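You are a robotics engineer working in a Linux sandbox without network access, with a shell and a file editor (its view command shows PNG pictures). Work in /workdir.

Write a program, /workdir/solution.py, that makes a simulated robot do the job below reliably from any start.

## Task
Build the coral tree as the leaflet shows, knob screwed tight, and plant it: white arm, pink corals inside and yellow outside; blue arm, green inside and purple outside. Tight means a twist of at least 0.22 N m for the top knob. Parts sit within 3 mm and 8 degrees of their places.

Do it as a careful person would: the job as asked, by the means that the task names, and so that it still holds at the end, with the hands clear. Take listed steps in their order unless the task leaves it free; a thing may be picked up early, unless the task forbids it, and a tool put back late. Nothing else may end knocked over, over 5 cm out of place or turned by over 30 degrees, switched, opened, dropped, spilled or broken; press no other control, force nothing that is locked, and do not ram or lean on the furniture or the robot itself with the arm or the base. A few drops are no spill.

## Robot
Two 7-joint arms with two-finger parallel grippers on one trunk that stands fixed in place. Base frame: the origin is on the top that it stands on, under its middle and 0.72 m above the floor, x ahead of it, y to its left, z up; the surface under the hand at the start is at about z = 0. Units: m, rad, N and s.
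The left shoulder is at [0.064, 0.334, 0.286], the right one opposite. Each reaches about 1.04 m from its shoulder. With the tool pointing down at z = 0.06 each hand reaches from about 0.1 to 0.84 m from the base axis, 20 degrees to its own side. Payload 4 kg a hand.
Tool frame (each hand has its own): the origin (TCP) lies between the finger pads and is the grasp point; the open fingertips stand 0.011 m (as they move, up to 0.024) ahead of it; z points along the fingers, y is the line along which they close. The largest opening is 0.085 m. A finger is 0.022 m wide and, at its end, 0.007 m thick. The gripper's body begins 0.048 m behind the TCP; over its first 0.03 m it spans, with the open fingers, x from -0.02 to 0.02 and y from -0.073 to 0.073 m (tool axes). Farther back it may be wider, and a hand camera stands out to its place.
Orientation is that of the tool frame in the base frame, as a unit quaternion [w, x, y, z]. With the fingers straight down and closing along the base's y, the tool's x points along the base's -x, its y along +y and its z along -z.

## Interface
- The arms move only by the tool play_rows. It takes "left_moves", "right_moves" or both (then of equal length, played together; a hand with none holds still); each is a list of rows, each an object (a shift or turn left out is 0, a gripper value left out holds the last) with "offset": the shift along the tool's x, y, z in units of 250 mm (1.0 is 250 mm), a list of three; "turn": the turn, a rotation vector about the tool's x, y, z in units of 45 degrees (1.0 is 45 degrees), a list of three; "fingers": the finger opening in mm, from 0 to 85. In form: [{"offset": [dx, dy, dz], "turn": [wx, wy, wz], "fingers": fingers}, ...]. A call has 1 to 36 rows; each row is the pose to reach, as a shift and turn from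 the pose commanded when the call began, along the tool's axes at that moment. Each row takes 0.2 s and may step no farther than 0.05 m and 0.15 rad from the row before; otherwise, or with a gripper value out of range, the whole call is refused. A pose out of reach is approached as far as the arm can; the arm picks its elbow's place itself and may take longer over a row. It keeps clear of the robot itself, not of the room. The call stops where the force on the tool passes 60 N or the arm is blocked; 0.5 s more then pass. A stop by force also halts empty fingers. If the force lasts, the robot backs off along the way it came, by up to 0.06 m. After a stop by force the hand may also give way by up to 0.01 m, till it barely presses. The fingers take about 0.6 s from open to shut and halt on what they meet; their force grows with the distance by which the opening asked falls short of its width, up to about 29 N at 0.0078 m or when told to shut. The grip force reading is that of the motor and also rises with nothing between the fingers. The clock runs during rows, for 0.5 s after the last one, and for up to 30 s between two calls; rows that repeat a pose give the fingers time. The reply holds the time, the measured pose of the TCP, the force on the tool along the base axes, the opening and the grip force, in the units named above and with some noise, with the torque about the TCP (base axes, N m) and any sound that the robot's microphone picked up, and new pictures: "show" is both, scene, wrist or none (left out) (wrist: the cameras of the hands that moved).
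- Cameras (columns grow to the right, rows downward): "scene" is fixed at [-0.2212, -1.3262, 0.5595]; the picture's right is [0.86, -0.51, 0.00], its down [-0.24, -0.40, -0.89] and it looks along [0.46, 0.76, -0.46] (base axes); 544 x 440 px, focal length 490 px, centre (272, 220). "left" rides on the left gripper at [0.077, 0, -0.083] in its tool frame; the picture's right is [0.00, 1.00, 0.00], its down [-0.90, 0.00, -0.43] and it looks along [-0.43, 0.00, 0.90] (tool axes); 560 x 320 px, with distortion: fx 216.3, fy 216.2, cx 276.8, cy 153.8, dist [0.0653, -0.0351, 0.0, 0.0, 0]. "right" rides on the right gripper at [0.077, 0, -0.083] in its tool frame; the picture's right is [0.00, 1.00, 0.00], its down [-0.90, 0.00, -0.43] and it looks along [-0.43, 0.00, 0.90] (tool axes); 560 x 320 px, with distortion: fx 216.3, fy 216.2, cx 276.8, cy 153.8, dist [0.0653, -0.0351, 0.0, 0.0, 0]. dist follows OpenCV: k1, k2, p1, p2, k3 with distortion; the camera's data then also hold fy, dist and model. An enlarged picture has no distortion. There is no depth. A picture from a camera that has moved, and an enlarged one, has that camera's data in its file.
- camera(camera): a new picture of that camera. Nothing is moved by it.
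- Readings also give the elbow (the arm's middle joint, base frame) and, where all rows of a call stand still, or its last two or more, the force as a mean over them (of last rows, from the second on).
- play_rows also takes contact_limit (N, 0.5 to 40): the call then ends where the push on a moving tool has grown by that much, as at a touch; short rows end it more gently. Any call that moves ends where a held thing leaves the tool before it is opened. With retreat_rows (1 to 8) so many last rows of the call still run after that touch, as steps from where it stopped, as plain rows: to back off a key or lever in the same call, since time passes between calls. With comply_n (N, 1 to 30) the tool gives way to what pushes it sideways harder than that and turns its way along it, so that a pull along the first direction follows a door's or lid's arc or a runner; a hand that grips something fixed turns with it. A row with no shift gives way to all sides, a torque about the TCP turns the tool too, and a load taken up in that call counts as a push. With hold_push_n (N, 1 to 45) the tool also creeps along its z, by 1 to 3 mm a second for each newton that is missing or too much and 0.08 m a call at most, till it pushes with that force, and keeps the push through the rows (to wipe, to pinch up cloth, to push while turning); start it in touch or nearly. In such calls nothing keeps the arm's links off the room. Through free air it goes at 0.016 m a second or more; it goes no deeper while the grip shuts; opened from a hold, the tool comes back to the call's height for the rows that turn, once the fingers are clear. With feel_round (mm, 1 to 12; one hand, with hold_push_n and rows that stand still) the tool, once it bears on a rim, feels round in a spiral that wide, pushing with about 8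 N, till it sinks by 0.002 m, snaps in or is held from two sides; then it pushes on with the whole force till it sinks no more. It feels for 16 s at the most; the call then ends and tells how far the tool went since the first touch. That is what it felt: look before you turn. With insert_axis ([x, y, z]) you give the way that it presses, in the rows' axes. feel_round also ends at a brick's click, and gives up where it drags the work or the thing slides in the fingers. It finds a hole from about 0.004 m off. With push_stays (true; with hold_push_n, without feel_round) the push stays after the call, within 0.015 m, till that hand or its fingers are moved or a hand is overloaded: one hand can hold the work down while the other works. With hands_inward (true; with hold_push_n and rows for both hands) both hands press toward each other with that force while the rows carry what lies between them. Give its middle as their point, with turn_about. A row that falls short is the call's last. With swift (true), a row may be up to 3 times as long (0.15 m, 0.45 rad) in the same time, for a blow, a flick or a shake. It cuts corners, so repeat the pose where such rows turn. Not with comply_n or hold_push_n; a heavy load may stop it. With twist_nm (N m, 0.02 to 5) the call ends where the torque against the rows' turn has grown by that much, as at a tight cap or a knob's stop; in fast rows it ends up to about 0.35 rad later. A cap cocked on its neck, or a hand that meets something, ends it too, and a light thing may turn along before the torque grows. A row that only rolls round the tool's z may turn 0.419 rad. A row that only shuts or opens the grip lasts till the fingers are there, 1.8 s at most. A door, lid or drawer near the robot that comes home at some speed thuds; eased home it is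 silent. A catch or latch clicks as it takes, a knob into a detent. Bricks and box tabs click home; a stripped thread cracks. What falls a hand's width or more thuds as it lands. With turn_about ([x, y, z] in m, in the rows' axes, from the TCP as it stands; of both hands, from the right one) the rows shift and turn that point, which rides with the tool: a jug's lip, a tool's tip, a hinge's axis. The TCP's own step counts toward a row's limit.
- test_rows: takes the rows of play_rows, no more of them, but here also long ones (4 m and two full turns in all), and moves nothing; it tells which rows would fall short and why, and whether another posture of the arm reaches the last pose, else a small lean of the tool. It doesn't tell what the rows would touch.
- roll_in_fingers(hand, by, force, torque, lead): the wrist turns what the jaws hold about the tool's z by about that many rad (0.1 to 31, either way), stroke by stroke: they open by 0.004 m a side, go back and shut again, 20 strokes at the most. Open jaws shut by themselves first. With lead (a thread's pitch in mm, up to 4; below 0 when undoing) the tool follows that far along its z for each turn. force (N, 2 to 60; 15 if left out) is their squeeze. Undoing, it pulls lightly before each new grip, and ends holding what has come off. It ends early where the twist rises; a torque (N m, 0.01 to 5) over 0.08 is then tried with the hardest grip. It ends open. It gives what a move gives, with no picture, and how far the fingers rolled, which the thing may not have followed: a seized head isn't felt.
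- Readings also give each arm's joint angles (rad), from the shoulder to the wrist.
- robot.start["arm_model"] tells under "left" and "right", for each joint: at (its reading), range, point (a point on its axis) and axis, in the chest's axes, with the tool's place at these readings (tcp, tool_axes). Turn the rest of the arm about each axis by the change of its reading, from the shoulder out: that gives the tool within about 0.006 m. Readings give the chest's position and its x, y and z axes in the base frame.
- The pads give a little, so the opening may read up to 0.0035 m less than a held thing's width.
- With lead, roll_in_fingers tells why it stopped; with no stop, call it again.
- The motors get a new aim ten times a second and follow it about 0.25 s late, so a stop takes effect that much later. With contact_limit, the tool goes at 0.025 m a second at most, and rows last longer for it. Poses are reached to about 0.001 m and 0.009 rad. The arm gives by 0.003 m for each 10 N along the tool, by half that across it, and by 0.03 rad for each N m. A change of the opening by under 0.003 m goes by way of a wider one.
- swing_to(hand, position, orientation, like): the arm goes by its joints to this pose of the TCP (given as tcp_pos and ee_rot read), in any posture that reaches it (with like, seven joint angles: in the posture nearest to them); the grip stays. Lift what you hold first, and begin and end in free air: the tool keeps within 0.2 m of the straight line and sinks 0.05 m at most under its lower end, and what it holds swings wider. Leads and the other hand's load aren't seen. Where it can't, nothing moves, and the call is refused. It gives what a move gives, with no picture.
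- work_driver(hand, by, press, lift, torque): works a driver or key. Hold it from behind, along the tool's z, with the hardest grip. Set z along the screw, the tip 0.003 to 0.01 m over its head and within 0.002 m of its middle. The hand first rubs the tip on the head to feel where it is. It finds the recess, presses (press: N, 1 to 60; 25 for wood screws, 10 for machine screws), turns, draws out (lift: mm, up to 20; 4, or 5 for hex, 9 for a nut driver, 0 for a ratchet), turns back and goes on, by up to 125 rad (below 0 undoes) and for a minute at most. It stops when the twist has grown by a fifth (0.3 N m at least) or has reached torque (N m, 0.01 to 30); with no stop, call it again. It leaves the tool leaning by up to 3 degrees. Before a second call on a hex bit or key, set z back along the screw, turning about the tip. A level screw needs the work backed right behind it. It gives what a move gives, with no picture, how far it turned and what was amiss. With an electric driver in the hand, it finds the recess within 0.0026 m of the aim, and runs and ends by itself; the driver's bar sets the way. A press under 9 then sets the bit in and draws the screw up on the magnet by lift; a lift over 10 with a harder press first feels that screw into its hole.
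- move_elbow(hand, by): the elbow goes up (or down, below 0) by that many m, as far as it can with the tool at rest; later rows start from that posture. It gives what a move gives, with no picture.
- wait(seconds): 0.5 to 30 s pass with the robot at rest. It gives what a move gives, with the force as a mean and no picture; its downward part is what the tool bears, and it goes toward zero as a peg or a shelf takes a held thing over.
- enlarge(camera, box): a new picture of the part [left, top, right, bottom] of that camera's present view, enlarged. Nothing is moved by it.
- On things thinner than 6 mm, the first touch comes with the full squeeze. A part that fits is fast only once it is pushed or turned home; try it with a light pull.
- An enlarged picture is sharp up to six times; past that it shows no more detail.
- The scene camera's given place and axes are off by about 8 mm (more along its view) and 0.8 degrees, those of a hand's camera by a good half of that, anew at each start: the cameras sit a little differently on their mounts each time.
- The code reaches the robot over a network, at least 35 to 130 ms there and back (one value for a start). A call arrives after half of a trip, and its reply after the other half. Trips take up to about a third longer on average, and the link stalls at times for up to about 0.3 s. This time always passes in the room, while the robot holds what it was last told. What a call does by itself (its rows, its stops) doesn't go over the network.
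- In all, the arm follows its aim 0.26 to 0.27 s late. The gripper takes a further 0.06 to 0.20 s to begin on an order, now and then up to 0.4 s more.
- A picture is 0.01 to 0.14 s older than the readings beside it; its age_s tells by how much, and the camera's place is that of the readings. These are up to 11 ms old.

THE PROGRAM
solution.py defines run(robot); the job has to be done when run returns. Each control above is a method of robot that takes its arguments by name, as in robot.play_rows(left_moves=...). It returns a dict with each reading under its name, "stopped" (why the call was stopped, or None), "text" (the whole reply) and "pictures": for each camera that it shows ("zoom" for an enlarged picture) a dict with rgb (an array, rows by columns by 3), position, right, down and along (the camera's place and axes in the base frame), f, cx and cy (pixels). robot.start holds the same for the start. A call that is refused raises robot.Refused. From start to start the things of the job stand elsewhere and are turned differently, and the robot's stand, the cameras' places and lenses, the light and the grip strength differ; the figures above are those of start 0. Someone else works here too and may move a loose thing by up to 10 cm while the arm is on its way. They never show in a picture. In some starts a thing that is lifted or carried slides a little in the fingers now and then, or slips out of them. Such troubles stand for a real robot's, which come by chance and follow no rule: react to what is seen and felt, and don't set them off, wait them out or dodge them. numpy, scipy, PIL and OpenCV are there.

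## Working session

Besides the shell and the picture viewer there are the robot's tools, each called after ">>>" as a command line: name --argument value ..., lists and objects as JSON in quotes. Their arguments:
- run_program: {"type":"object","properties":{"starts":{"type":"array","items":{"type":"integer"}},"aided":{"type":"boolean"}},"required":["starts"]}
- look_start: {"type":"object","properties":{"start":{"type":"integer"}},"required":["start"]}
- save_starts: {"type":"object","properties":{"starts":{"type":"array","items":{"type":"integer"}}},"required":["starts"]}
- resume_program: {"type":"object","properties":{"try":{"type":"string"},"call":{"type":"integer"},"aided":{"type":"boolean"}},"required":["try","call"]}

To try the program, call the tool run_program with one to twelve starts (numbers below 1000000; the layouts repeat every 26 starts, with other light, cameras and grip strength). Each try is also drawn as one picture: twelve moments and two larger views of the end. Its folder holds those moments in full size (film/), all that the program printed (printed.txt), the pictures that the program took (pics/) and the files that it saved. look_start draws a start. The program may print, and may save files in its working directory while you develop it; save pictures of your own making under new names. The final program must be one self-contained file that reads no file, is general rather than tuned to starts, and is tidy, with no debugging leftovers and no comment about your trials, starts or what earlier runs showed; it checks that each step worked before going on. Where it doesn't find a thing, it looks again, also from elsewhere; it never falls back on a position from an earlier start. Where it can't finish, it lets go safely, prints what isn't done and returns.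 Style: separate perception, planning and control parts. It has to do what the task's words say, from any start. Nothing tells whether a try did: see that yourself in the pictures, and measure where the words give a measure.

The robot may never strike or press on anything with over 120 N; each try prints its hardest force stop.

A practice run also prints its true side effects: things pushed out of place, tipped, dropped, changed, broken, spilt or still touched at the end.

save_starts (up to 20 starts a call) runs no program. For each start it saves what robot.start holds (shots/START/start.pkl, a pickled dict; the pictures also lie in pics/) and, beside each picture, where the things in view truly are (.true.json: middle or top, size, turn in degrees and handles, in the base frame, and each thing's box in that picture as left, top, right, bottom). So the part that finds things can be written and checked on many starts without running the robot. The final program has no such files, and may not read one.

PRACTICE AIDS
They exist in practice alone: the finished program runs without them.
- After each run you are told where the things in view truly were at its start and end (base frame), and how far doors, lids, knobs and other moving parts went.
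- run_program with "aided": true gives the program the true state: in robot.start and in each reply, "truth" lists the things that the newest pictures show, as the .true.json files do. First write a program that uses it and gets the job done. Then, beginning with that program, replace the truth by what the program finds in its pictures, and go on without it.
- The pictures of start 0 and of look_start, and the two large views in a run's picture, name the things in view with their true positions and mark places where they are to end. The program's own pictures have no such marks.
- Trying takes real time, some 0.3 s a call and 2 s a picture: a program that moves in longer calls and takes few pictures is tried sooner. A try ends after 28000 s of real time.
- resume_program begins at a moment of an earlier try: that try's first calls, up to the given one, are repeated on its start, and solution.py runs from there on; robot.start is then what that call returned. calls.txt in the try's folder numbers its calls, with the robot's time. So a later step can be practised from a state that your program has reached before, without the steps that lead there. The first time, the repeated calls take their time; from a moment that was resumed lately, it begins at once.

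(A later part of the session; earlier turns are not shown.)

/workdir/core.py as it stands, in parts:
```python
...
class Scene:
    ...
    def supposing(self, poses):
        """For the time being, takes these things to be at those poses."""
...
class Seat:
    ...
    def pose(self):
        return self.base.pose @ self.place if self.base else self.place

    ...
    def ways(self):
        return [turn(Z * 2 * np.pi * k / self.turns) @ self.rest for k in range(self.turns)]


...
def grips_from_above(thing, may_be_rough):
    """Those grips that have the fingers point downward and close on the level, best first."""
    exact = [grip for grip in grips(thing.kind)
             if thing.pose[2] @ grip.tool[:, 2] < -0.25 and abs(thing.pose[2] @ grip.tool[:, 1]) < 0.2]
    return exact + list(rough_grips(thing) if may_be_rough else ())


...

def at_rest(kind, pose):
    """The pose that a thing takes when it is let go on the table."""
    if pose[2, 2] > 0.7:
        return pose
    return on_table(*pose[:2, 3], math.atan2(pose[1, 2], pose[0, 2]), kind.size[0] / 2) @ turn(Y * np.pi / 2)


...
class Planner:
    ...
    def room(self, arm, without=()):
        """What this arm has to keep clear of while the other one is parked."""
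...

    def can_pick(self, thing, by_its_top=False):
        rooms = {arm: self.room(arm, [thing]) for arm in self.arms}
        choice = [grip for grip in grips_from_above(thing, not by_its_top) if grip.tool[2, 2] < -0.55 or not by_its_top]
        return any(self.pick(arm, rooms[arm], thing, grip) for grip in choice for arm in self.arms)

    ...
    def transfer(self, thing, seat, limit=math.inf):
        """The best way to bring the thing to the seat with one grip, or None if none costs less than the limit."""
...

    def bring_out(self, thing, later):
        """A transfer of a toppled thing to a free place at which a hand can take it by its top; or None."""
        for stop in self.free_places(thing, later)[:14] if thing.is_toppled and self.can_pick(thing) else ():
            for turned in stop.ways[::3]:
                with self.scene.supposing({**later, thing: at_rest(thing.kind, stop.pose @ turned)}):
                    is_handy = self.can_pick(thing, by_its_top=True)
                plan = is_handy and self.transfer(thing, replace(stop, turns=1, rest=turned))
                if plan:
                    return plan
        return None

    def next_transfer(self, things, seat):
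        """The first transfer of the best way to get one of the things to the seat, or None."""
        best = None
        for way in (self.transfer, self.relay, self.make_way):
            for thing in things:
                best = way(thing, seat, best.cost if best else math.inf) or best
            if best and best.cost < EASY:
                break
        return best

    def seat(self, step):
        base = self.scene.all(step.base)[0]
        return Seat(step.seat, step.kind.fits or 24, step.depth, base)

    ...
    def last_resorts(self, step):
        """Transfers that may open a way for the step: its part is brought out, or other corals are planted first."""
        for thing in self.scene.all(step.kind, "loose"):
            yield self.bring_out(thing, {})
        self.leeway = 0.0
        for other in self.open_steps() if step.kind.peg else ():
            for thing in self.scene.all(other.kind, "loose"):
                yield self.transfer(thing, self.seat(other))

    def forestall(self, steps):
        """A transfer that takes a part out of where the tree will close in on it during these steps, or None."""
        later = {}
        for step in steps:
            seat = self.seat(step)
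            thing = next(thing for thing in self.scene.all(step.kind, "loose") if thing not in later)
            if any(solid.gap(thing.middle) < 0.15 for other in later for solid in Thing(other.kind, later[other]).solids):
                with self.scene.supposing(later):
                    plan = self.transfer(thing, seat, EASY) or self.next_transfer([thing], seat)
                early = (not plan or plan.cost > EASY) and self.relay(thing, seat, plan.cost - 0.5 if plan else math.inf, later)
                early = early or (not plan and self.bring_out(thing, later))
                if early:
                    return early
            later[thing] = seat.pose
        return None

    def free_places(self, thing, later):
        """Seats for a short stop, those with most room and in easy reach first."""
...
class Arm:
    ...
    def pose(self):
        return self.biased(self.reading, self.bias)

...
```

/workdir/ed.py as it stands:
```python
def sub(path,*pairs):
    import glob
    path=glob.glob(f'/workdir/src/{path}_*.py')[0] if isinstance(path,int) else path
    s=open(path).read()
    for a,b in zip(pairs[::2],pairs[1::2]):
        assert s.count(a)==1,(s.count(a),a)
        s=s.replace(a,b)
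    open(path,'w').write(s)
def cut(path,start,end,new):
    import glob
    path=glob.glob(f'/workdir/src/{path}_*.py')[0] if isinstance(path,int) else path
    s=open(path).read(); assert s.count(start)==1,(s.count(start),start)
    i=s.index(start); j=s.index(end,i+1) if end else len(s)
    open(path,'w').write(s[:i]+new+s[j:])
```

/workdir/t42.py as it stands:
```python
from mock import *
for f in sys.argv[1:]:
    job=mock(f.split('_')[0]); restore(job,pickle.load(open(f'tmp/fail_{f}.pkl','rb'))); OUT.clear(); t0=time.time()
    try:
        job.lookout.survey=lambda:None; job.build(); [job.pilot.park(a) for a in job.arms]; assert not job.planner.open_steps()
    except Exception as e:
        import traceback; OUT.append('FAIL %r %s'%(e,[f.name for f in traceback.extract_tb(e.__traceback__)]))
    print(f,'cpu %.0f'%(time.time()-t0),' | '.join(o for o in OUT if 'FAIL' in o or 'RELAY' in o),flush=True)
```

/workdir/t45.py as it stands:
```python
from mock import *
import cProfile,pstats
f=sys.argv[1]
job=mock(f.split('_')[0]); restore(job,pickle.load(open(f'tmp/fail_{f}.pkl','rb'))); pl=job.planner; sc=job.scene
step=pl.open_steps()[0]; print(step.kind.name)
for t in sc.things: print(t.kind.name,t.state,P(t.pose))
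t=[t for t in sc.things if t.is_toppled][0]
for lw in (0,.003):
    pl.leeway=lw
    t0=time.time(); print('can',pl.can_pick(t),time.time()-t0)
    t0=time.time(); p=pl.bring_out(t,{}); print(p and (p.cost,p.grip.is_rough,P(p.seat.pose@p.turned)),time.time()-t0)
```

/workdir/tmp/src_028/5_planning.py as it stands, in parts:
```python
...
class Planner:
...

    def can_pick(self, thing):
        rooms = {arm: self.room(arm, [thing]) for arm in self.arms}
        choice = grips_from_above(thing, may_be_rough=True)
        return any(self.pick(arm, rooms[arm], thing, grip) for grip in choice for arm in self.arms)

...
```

```bash
cd /workdir && cat tmp/o1.txt | tail -1; cat > e1.py <<'EOF'
from ed import *
cut(5,'    def bring_out(self','    def next_transfer(','''    def bring_out(self, thing, seat, later):
        """A transfer that lays a toppled thing on a free place, turned so that a hand can stand it up; or None."""
        stops = self.free_places(thing, later)[:14] if thing.is_toppled and self.can_pick(thing) else []
        upright = [stop for stop in stops if stop.rest[2, 2] > 0.7]
        for stop in (replace(stop, turns=1, rest=way) for stop in stops if stop not in upright for way in stop.ways[::3]):
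            plan = self.transfer(thing, stop)
            with self.scene.supposing({**later, thing: on_its_side(thing.kind, stop.pose @ stop.rest)}):
                if plan and any(self.transfer(thing, goal) for goal in [seat] + upright[:3]):
                    return plan
        return None

''')
sub(5,'''    def can_pick(self, thing, by_its_top=False):
        rooms = {arm: self.room(arm, [thing]) for arm in self.arms}
        choice = [grip for grip in grips_from_above(thing, not by_its_top) if grip.tool[2, 2] < -0.55 or not by_its_top]
''','''    def can_pick(self, thing):
        rooms = {arm: self.room(arm, [thing]) for arm in self.arms}
        choice = grips_from_above(thing, may_be_rough=True)
''','''def at_rest(kind, pose):
    """The pose that a thing takes when it is let go on the table."""
    if pose[2, 2] > 0.7:
        return pose
''','''def on_its_side(kind, pose):
    """The pose in which a toppled thing comes to rest when it is let go on the table."""
''','self.bring_out(thing, {})','self.bring_out(thing, self.seat(step), {})','self.bring_out(thing, later)','self.bring_out(thing, seat, later)')
EOF
python e1.py && python build.py
(timeout 1500 python t42.py 8_x > tmp/o1.txt 2>&1 &) ; timeout 570 python t42.py 6_x  > tmp/o2.txt 2>&1; sleep 5; cat tmp/o1.txt tmp/o2.txt | grep -v Trying; sed -i 's/pl.bring_out(t,{})/pl.bring_out(t,pl.seat(step),{})/' t45.py; python t45.py 0_0 | grep -v 'lean 0.0'; python t45.py 7_0 | grep -E 'stand|tray|lean 90|can'
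```

```text
5_0 cpu 17 gre*RELAY:r t-34 o-15 g11 c10.6
green coral
green coral lost [ 240.4 -534.6   26. ] yaw 152.3 lean 90.0
can False 0.33180856704711914
None 0.2727224826812744
can False 0.2688887119293213
None 0.2780923843383789
stand loose [ 289.6 -520.     0. ] yaw 89.9 lean 0.0
tray loose [ 287.8 -171.     0. ] yaw 2.5 lean 0.0
purple coral loose [ 241.1 -418.    26. ] yaw -146.5 lean 90.0
can False 0.3080258369445801
can False 0.2454512119293213grep: (standard input): binary file matches
```

```bash
cd /workdir && pkill -f "t42.py 8_x 0_0"; cat tmp/o1.txt tmp/o2.txt | grep -av Trying; ps aux | grep t42 | head -3
```

```text
8_x cpu 65 top*RELAY:r t57 o-10 g11 c8.6 | top*RELAY:l t62 o-10 g11 c4.8 | pur*RELAY:l t-22 o3 g11 c3.2
5_1 cpu 41 pin*RELAY:r t-12 o-13 g7 c11.4
6_x cpu 248 pin*RELAY:r t-58 o-12 g11 c8.1
agent     9880  0.0  0.0   4320  2600 ?        S    02:12   0:00 grep t42
```

```bash
cd /workdir && cat ev.sh lg.sh logx.py; grep -a -l "slipped" runs/*/printed.txt | head -40
```

```text
#!/bin/bash
# ev.sh RUN : only the notable lines
./lg.sh $1 FETCH 330 | grep -E "FETCH|!!|DROP|stopped|feel_round|went since|fell short|candidates|LOST" | grep -v -E "roll_in|twist_nm" | sed -e 's/err \[[^]]*\] //' -e 's/; the commanded pose.*//' -e 's/ lean [0-9.]*//g' -e "s/'hold_push_n': 8, //" -e "s/, 'insert_axis.*}/}/" -e 's/ cost.*from/ from/' | cut -c1-${2:-200}
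#!/bin/bash
# lg.sh RUN [from-pattern]
sed -n "/${2:-FETCH}/,\$p" runs/$1/log.txt | sed -e 's/ q \[.*\]//' -e 's/bias.*//' -e 's/  */ /g' -e 's/\[ /[/g' -e 's/ \]/]/g' -e "s/'contact_limit'/cl/" -e 's/the force on the tool changed by as much as was asked/CONTACT/' | sed '/Traceback/,$d' | sed -e "s/, 'insert_axis[^}]*}/}/" | cut -c1-${3:-200}
import pickle as _pk, time as _tm, traceback as _tb, sys as _sys
np.set_printoptions(precision=2, suppress=True, linewidth=220)
_LOG = {"pics": [], "events": []}
_F = None
_T = [0.0]
def log(*a):
    print("%6.1f" % _T[0], *a, file=_F, flush=True)
def lean(pose): return math.acos(np.clip(pose[2, 2], -1, 1))
def _p(T):
    return "%s yaw %.1f lean %.1f" % (np.round(T[:3, 3] * 1e3, 1), math.degrees(math.atan2(T[1, 0], T[0, 0])), math.degrees(lean(T)))
def _wrap(cls, name, after):
    f = getattr(cls, name)
    def g(self, *a, **k):
        t = _tm.time()
        try:
            r = f(self, *a, **k)
        except Exception as e:
            log("!!", name, repr(e)[:300]); raise
        after(self, r, a, k, _tm.time() - t)
        return r
    setattr(cls, name, g)
class _Spy:
    def __init__(s, r): s._r = r
    def __getattr__(s, n):
        f = getattr(s._r, n)
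        if n in ("start", "Refused"): return f
        def g(**k):
            try: r = f(**k)
            except s._r.Refused as e: log("!! refused:", str(e)[:400]); raise
            _Spy.n += 1; _Spy.last = r
            _T[0] = r.get("t", _T[0])
            extra = [l for l in r["text"].split("\n") if not l.startswith(("left", "right", "chest", "t:", "truth", "hardest", "stops so") + ("stopped",) * (n == "play_rows"))]
            if extra and n != "enlarge" and (n != "wait" or "heard" in str(extra)): log("   text:", extra)
            return r
        return g
_Spy.n = 0
def _state(a):
    return "#%d %s %s err %s F %s M %s op %.1f q %s" % (_Spy.n, a.side[0], _p(a.pose), np.round((a.reading - a.aim)[:3, 3] * 1e3, 1), np.array(_Spy.last[a.side + "_force"]), a.torque, a.opening * 1e3, a.joints)
_wrap(Arm, "play", lambda a, r, x, k, t: log("  play", len(x[0]), k or "", _state(a), r or ""))
_wrap(Arm, "swing", lambda a, r, x, k, t: log("  swing", _state(a), "" if r else "!! REFUSED %s" % x[0]))
def _pic(a, v, x, k, t):
    p = dict(_Spy.last["pictures"]["zoom"]); v.number = len(_LOG["pics"])
    p.update(hand=a.side, opening=a.opening, joints=a.joints, truth=_Spy.last.get("truth"), call=_Spy.n, error=a.camera.error.copy(), gains=a.camera.gains,
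             tag="/".join(f.name for f in _tb.extract_stack()[-6:-2] if f.name != "g")[-28:],
             things=[(t.kind.name, t.pose.copy(), t.state) for t in _JOB[0].scene.things], load=a.load and (a.load.kind.name, a.in_hand.copy()))
    _LOG["pics"].append(p); log("  pic", v.number, p["tag"], "bias", a.bias * 1e3)
_wrap(Arm, "photograph", _pic)
_JOB = []
_wrap(Job, "__init__", lambda j, *a: _JOB.append(j))
_wrap(Scene, "candidates", lambda s, r, a, k, t: log("candidates", a[1].name, "%.1fs" % t, [(round(float(x.quality), 2), _p(x.pose)[:-9]) for x in r[:4]]))
_locate = locate
def locate(view, kind, pose, blockers=(), *a, **k):
    seen = _locate(view, kind, pose, blockers, *a, **k)
    name = _sys._getframe(1).f_code.co_name
    if name in ("locate_held", "update_by_hole", "is_at_hand"): _seen(name, view, kind, pose, blockers, seen)
    return seen
_wrap(Scene, "sight", lambda s, r, a, k, t: _seen("sight%d" % len(a[0]), a[0][0], a[1].kind, a[1].pose, s.blockers(a[1]), r))
def _seen(name, view, kind, pose, blockers, seen):
        d = inverse(view.tool) @ seen.pose @ inverse(pose) @ view.tool
        m = apply(seen.pose, kind.middle) - apply(pose, kind.middle)
        log("    seen", kind.name, name, "q %.2f sight %.2f col %.2f" % (seen.quality, seen.in_sight, colour_share(view, kind, seen.pose, blockers)), "d", m * 1e3, "tool", m @ view.tool[:3, :3] * 1e3, "rot", rotation_vector(d) / DEGREE)
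_wrap(Scene, "lacks", lambda s, r, a, k, t: log("    lacks", a[1].kind.name, r, crown_shares(a[0], [a[1].pose], s.blockers(a[1]))))
_wrap(Thing, "lose", lambda s, *a: log("LOST", s.kind.name))
_wrap(Scene, "review", lambda s, *a: log("    reviewed", [(t.kind.name, _p(t.pose)[:-9]) for t in s.things if t.kind in ARMS + (STAND, TRAY)]))
_wrap(Job, "deliver", lambda *a: None)
_wrap(Job, "fetch", lambda *a: None)
_wrap(Job, "build", lambda *a: None)
_check = Arm.check_grip
def _checked(a, stopped):
    try:
        _check(a, stopped)
    except Mishap:
        log("DROP", _state(a), _Spy.last["stopped"]); raise
Arm.check_grip = _checked
def _plan(p):
    return "%s %s tilt %.0f off %.0f gap %.0f cost %.2f (pick %.2f) from %s to %s" % (p.thing.kind.name, p.arm.side, math.degrees(math.asin(p.grip.tool[2, 0])), p.grip.tool[0, 3] * 1e3, (p.pick.opening - p.grip.width) * 500, p.cost, p.pick.cost, _p(p.thing.pose), _p(p.seat.pose @ p.turned))
_f = Job.fetch
def _fetch(j, p):
    log("FETCH", _plan(p)); _LOG["events"].append((_Spy.n, _snap(j))); return _f(j, p)
Job.fetch = _fetch
def _snap(j):
    s = j.scene
    return dict(things=[(t.kind.name, t.pose.copy(), s.things.index(t.base) if t.base else None, t.state) for t in s.things], span=s.span,
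                leaflet=[(x.pose, x.size) for x in s.leaflet], unknown=[(x.pose, x.size) for x in s.unknown],
                arms=[(dict(a.camera.__dict__), a.is_parked, a.bias, a.aim) for a in j.arms])
_run = run
def run(robot):
    global _F
    _F = open("log.txt", "w"); t = _tm.time()
    _LOG["start"] = _Spy(robot).start
    try:
        _run(_Spy(robot))
    except BaseException:
        print(_tb.format_exc()[-900:]); log(_tb.format_exc())
    finally:
        _pk.dump(_LOG, open("log.pkl", "wb"))
        print("sim %.0f s, real %.0f s, %d calls, %d pictures" % (_T[0], _tm.time() - t, _Spy.n, len(_LOG["pics"])))
runs/020_start5/printed.txt
runs/023_start15/printed.txt
runs/023_start16/printed.txt
runs/023_start21/printed.txt
runs/024_start0/printed.txt
runs/024_start3/printed.txt
runs/025_start0/printed.txt
runs/027_start111/printed.txt
runs/027_start112/printed.txt
runs/027_start120/printed.txt
runs/028_start1/printed.txt
runs/028_start10/printed.txt
runs/028_start17/printed.txt
runs/028_start2/printed.txt
runs/028_start6/printed.txt
runs/028_start8/printed.txt
```

```bash
cd /workdir && for r in 020_start5 023_start15 023_start16 023_start21 027_start111 027_start112 027_start120; do echo == $r; ./lg.sh $r FETCH 130 | grep -a -v -E "text|seen|pic|lacks" | awk '/FETCH/{n=0; delete b} {b[n++]=$0} /DROP/{print b[0]; for(i=(n>6?n-6:1);i<n;i++) if (b[i] !~ /LOST|!!/) print b[i]}'; done
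```

```text
== 020_start5
 64.1 play 1 #17 r [289.3 -528.3 219.6] yaw 90.2 lean 175.0 err [0.2 0.4 -0.2] F [0.4 0.1 0.1] M [0.02 -0.01 -0.04] op 81.9 
 371.7 play 2 #161 r [329.9 -902.3 107.4] yaw 16.6 lean 157.9 err [0.4 -0.7 0.2] F [-0.5 -0.5 0.4] M [0.03 0.02 0.01] op 57.5 
 375.4 play 16 {cl: 5} #162 r [327.8 -901.2 25.3] yaw 16.5 lean 157.9 err [-1.7 0.4 -1.9] F [0.2 0.2 -0.2] M [-0.04 -0.02 0.03] op
 377.2 play 1 #164 r [328.1 -901.3 25.7] yaw 16.6 lean 157.9 err [-1. 0.4 -1.3] F [-0.1 -0.2 0.8] M [-0.09 0.26 -0.04] op 35.9 
 378.6 play 4 #165 r [329. -901.3 46.8] yaw 16.6 lean 158.1 err [-0.4 0.3 -0.5] F [0. 0.7 -1.7] M [0.01 -0.08 -0.02] op 35.9 
 379.8 DROP #166 r [330.4 -901.8 106.9] yaw 16.0 lean 158.0 err [1. -0.2 -0.4] F [-0.2 -0.3 0.2] M [-0.04 -0.03 0.01] op 25.4 None
== 023_start15
 87.4 play 1 #22 r [361.2 -127.4 165.2] yaw -59.8 lean 155.0 err [0.4 0.2 0.2] F [0.5 0.1 -0.5] M [0.03 0. 0.02] op 81.9 
 289.7 play 1 #94 r [193.9 -233.2 23.3] yaw 73.8 lean 157.9 err [0.7 -0.1 -0.6] F [1.1 0.5 0.2] M [-0.04 0.04 -0.02] op 59.9 
 290.9 play 3 #95 r [193.7 -233.3 43.7] yaw 73.8 lean 157.9 err [0.3 -0.4 0.3] F [0.8 -0.7 -4.9] M [0. 0.01 0.02] op 59.9 
 292.0 play 3 #96 r [193.4 -233.6 103.7] yaw 73.8 lean 157.9 err [-0. -0.7 0.3] F [-0.2 1. -5.3] M [0.03 0. -0.03] op 59.9 
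 295.5 play 1 #98 r [230.9 -244.1 116.8] yaw 52.8 lean 158.2 err [-0.1 0.3 0.2] F [-0.3 -0.3 0.2] M [0.02 -0.01 0.01] op 60.5 
 295.5 DROP #98 r [230.9 -244.1 116.8] yaw 52.8 lean 158.2 err [-0.1 0.3 0.2] F [-0.3 -0.3 0.2] M [0.02 -0.01 0.01] op 60.5 None
== 023_start16
 93.8 play 1 #23 r [256.5 -155.4 163.9] yaw -59.9 lean 155.0 err [0. -0.6 -0.4] F [0.1 0.3 -0.2] M [0.03 0.01 0.01] op 82.3 
 493.9 play 17 {cl: 5} #189 r [134.6 -629.4 45.9] yaw -134.4 lean 132.0 err [-0.9 -0. -0.1] F [0.1 -0.3 0.5] M [0. 0.02 -0.01] op 
 495.3 play 1 #191 r [135.3 -630.3 45.8] yaw -134.5 lean 132.2 err [-0.6 -0.5 -0.2] F [0.1 0. 0.5] M [-0.02 0. -0.04] op 29.8 
 496.7 play 4 #192 r [135.4 -629.8 65.1] yaw -134.5 lean 132.2 err [0. -0.4 -0.9] F [0.1 0.7 0.4] M [0.01 0. -0.03] op 29.8 
 499.3 play 1 #194 r [135.2 -630.1 125.1] yaw -134.5 lean 132.2 err [-0.2 -0.7 -0.9] F [0.8 0. 0.8] M [0.02 -0.02 -0.03] op 42.3 
 499.3 DROP #194 r [135.2 -630.1 125.1] yaw -134.5 lean 132.2 err [-0.2 -0.7 -0.9] F [0.8 0. 0.8] M [0.02 -0.02 -0.03] op 42.3 Non
== 023_start21
 76.5 play 1 #22 r [381.5 227.3 175.8] yaw -60.0 lean 174.7 err [-0.2 0.3 0.5] F [0.3 -0.3 -0.9] M [0. 0. -0.01] op 82.3 
 373.8 play 17 {cl: 5} #171 r [297. -408.5 26.8] yaw -3.3 lean 167.7 err [0.5 0. 0.2] F [-0.2 -0.8 0.4] M [0. 0.01 0.] op 57.4 
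 376.0 play 1 #173 r [296.1 -408.3 27.1] yaw -3.1 lean 168.0 err [-0.1 0.4 0.4] F [-0.6 0.6 0.3] M [0.02 -0.11 0.02] op 36.0 
 377.2 play 3 #174 r [295.7 -408.6 46.5] yaw -3.1 lean 168.1 err [-0.7 -0.1 -0.] F [0.1 -0.2 -1.2] M [0. -0.09 0.02] op 36.0 
 380.3 play 1 #176 r [295.5 -408.7 106.8] yaw -3.3 lean 167.8 err [0. 0. -0.1] F [0.1 -0.5 0.] M [0.02 0.02 0.01] op 47.4 
 380.3 DROP #176 r [295.5 -408.7 106.8] yaw -3.3 lean 167.8 err [0. 0. -0.1] F [0.1 -0.5 0.] M [0.02 0.02 0.01] op 47.4 None
== 027_start111
 86.8 play 1 #23 r [271.6 -141.2 163.8] yaw -59.8 lean 154.8 err [0.3 -0.1 -0.6] F [-0.6 0. -0.2] M [0.03 -0.02 -0.03] op 81.9 
 364.1 play 17 {cl: 5} #148 r [210.2 -897.4 27.4] yaw -172.9 lean 158.0 err [-0.2 -0.1 0.2] F [0.8 0. -0.1] M [0. -0.02 -0.01] op 
 366.0 play 1 #150 r [210.1 -897.1 27.8] yaw -172.9 lean 158.0 err [-0.2 0. 0.5] F [-0.3 -1.2 0.1] M [0.03 0.01 0.03] op 36.0 
 367.3 play 3 #151 r [211. -897.4 47.6] yaw -172.9 lean 158.1 err [0.6 -0.1 0.3] F [-0.7 0.5 -1.2] M [-0.01 0.07 -0.02] op 36.0 
 370.6 play 1 #153 r [210.6 -898. 107.5] yaw -173.0 lean 158.0 err [0. 0. 0.] F [0.5 -0.9 0.] M [-0.01 -0.02 0.] op 47.9 
 370.6 DROP #153 r [210.6 -898. 107.5] yaw -173.0 lean 158.0 err [0. 0. 0.] F [0.5 -0.9 0.] M [-0.01 -0.02 0.] op 47.9 None
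 86.8 play 1 #23 r [271.6 -141.2 163.8] yaw -59.8 lean 154.8 err [0.3 -0.1 -0.6] F [-0.6 0. -0.2] M [0.03 -0.02 -0.03] op 81.9 
 481.3 play 2 #207 r [335.5 -807.5 106.4] yaw -178.9 lean 167.9 err [-0.4 0.1 -0.1] F [0.3 -1.1 0.2] M [0.01 0.05 0.03] op 57.9 
 485.4 play 17 {cl: 5} #208 r [336. -807.7 26.7] yaw -179.0 lean 167.9 err [0.1 -0.1 0.2] F [0. 0.5 -0.7] M [0. 0.02 0.] op 57.9 
 486.8 play 1 #210 r [335.8 -807.8 27.1] yaw -179.4 lean 167.9 err [-0.1 -0.3 0.5] F [0.5 0. 0.1] M [0. 0.12 0.02] op 35.9 
 489.3 play 1 #212 r [335.5 -808.2 46.7] yaw -179.4 lean 167.9 err [-0.4 -0.6 0.2] F [-0.2 0. 0.] M [-0.01 0.02 -0.02] op 48.6 
 489.3 DROP #212 r [335.5 -808.2 46.7] yaw -179.4 lean 167.9 err [-0.4 -0.6 0.2] F [-0.2 0. 0.] M [-0.01 0.02 -0.02] op 48.6 None
== 027_start112
 120.0 play 2 #34 r [224.7 318.3 206.4] yaw 0.0 lean 174.9 err [0.8 2.3 -1.1] F [0.4 -0.2 -0.4] M [-0.01 0.01 -0.01] op 85.1 
 392.7 play 17 {cl: 5} #156 r [231.9 187.7 29.4] yaw -61.6 lean 179.9 err [-0.3 0.4 -0.6] F [0.6 0.2 0.4] M [-0.01 0. 0.02] op 58.
 394.0 play 1 #158 r [231.6 187.5 28.9] yaw -61.6 lean 179.9 err [-0.4 0.3 -0.8] F [-0.4 0.4 -0.6] M [-0.01 0.02 -0.02] op 35.7 
 395.4 play 4 #159 r [231.5 186.6 51.2] yaw -61.6 lean 179.9 err [-0.7 -0.7 1.2] F [0. -0.3 0.4] M [0.03 0.03 0.02] op 35.7 
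 397.9 play 1 #161 r [231.9 185.6 110.8] yaw -61.6 lean 179.9 err [-0.3 -1.7 0.8] F [0.2 0. -0.1] M [0.01 0.01 0.] op 48.8 
 397.9 DROP #161 r [231.9 185.6 110.8] yaw -61.6 lean 179.9 err [-0.3 -1.7 0.8] F [0.2 0. -0.1] M [0.01 0.01 0.] op 48.8 None
== 027_start120
 89.7 play 1 #23 r [255.8 -155. 164.] yaw -59.7 lean 154.9 err [0.3 -0.1 -0.5] F [0.1 -0.7 0.6] M [0.01 0.01 -0.02] op 82.3 
 575.5 play 1 #250 r [437.6 -686.5 22.7] yaw 61.9 lean 179.9 err [-0.2 0.4 -0.1] F [-0.3 0.3 -0.7] M [-0.02 -0.03 -0.04] op 47.7 
 577.0 play 4 #251 r [437.5 -686.5 43.5] yaw 61.9 lean 179.9 err [-0.3 -0. 0.5] F [-0.3 0.6 -1.3] M [-0.02 -0.01 -0.02] op 47.7 
 578.2 play 3 #252 r [437.1 -685.9 103.4] yaw 61.9 lean 179.9 err [-0.7 0.6 0.4] F [-0.4 -0.9 0.2] M [-0.01 0.04 -0.01] op 47.7 
 581.8 play 1 #254 r [335.7 -566.2 222.] yaw 60.2 lean 179.4 err [0.3 -0.3 -1.7] F [0.3 -0.5 0.] M [-0.03 -0.01 0.04] op 60.9 
 581.8 DROP #254 r [335.7 -566.2 222.] yaw 60.2 lean 179.4 err [0.3 -0.3 -1.7] F [0.3 -0.5 0.] M [-0.03 -0.01 0.04] op 60.9 None
```

```bash
cd /workdir && (python mock.py $(seq 0 12) > tmp/o1.txt 2>&1 &) ; python mock.py $(seq 13 25) > tmp/o2.txt 2>&1; sleep 20; cat tmp/o1.txt tmp/o2.txt | awk '{r=gsub(/RELAY/,"RELAY"); f=gsub(/FAIL/,"FAIL"); print $1,$2,$3,$4,$5,"relays",r,"fail",f}'
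```

```text
0 cpu 35 sim 578 relays 2 fail 0
1 cpu 14 sim 510 relays 1 fail 0
2 cpu 23 sim 507 relays 2 fail 0
3 cpu 10 sim 532 relays 0 fail 0
4 cpu 22 sim 538 relays 2 fail 0
5 cpu 41 sim 521 relays 1 fail 0
6 cpu 13 sim 540 relays 1 fail 0
7 cpu 22 sim 544 relays 2 fail 0
8 cpu 52 sim 673 relays 5 fail 0
9 cpu 31 sim 571 relays 2 fail 0
10 cpu 9 sim 520 relays 0 fail 0
11 cpu 27 sim 592 relays 3 fail 0
12 cpu 23 sim 569 relays 2 fail 0
13 cpu 37 sim 604 relays 2 fail 0
14 cpu 14 sim 507 relays 0 fail 0
15 cpu 18 sim 506 relays 1 fail 0
16 cpu 100 sim 567 relays 3 fail 0
17 cpu 12 sim 480 relays 0 fail 0
18 cpu 25 sim 552 relays 1 fail 0
19 cpu 41 sim 539 relays 2 fail 0
20 cpu 11 sim 499 relays 1 fail 0
21 cpu 29 sim 568 relays 2 fail 0
22 cpu 33 sim 570 relays 2 fail 0
23 cpu 39 sim 606 relays 3 fail 0
24 cpu 33 sim 516 relays 2 fail 0
25 cpu 28 sim 539 relays 2 fail 0
```

```bash
cd /workdir && python build.py logx.py && df -h /workdir | tail -1
```

```text
/dev/vda        252G  5.6G   76G   7% /
```

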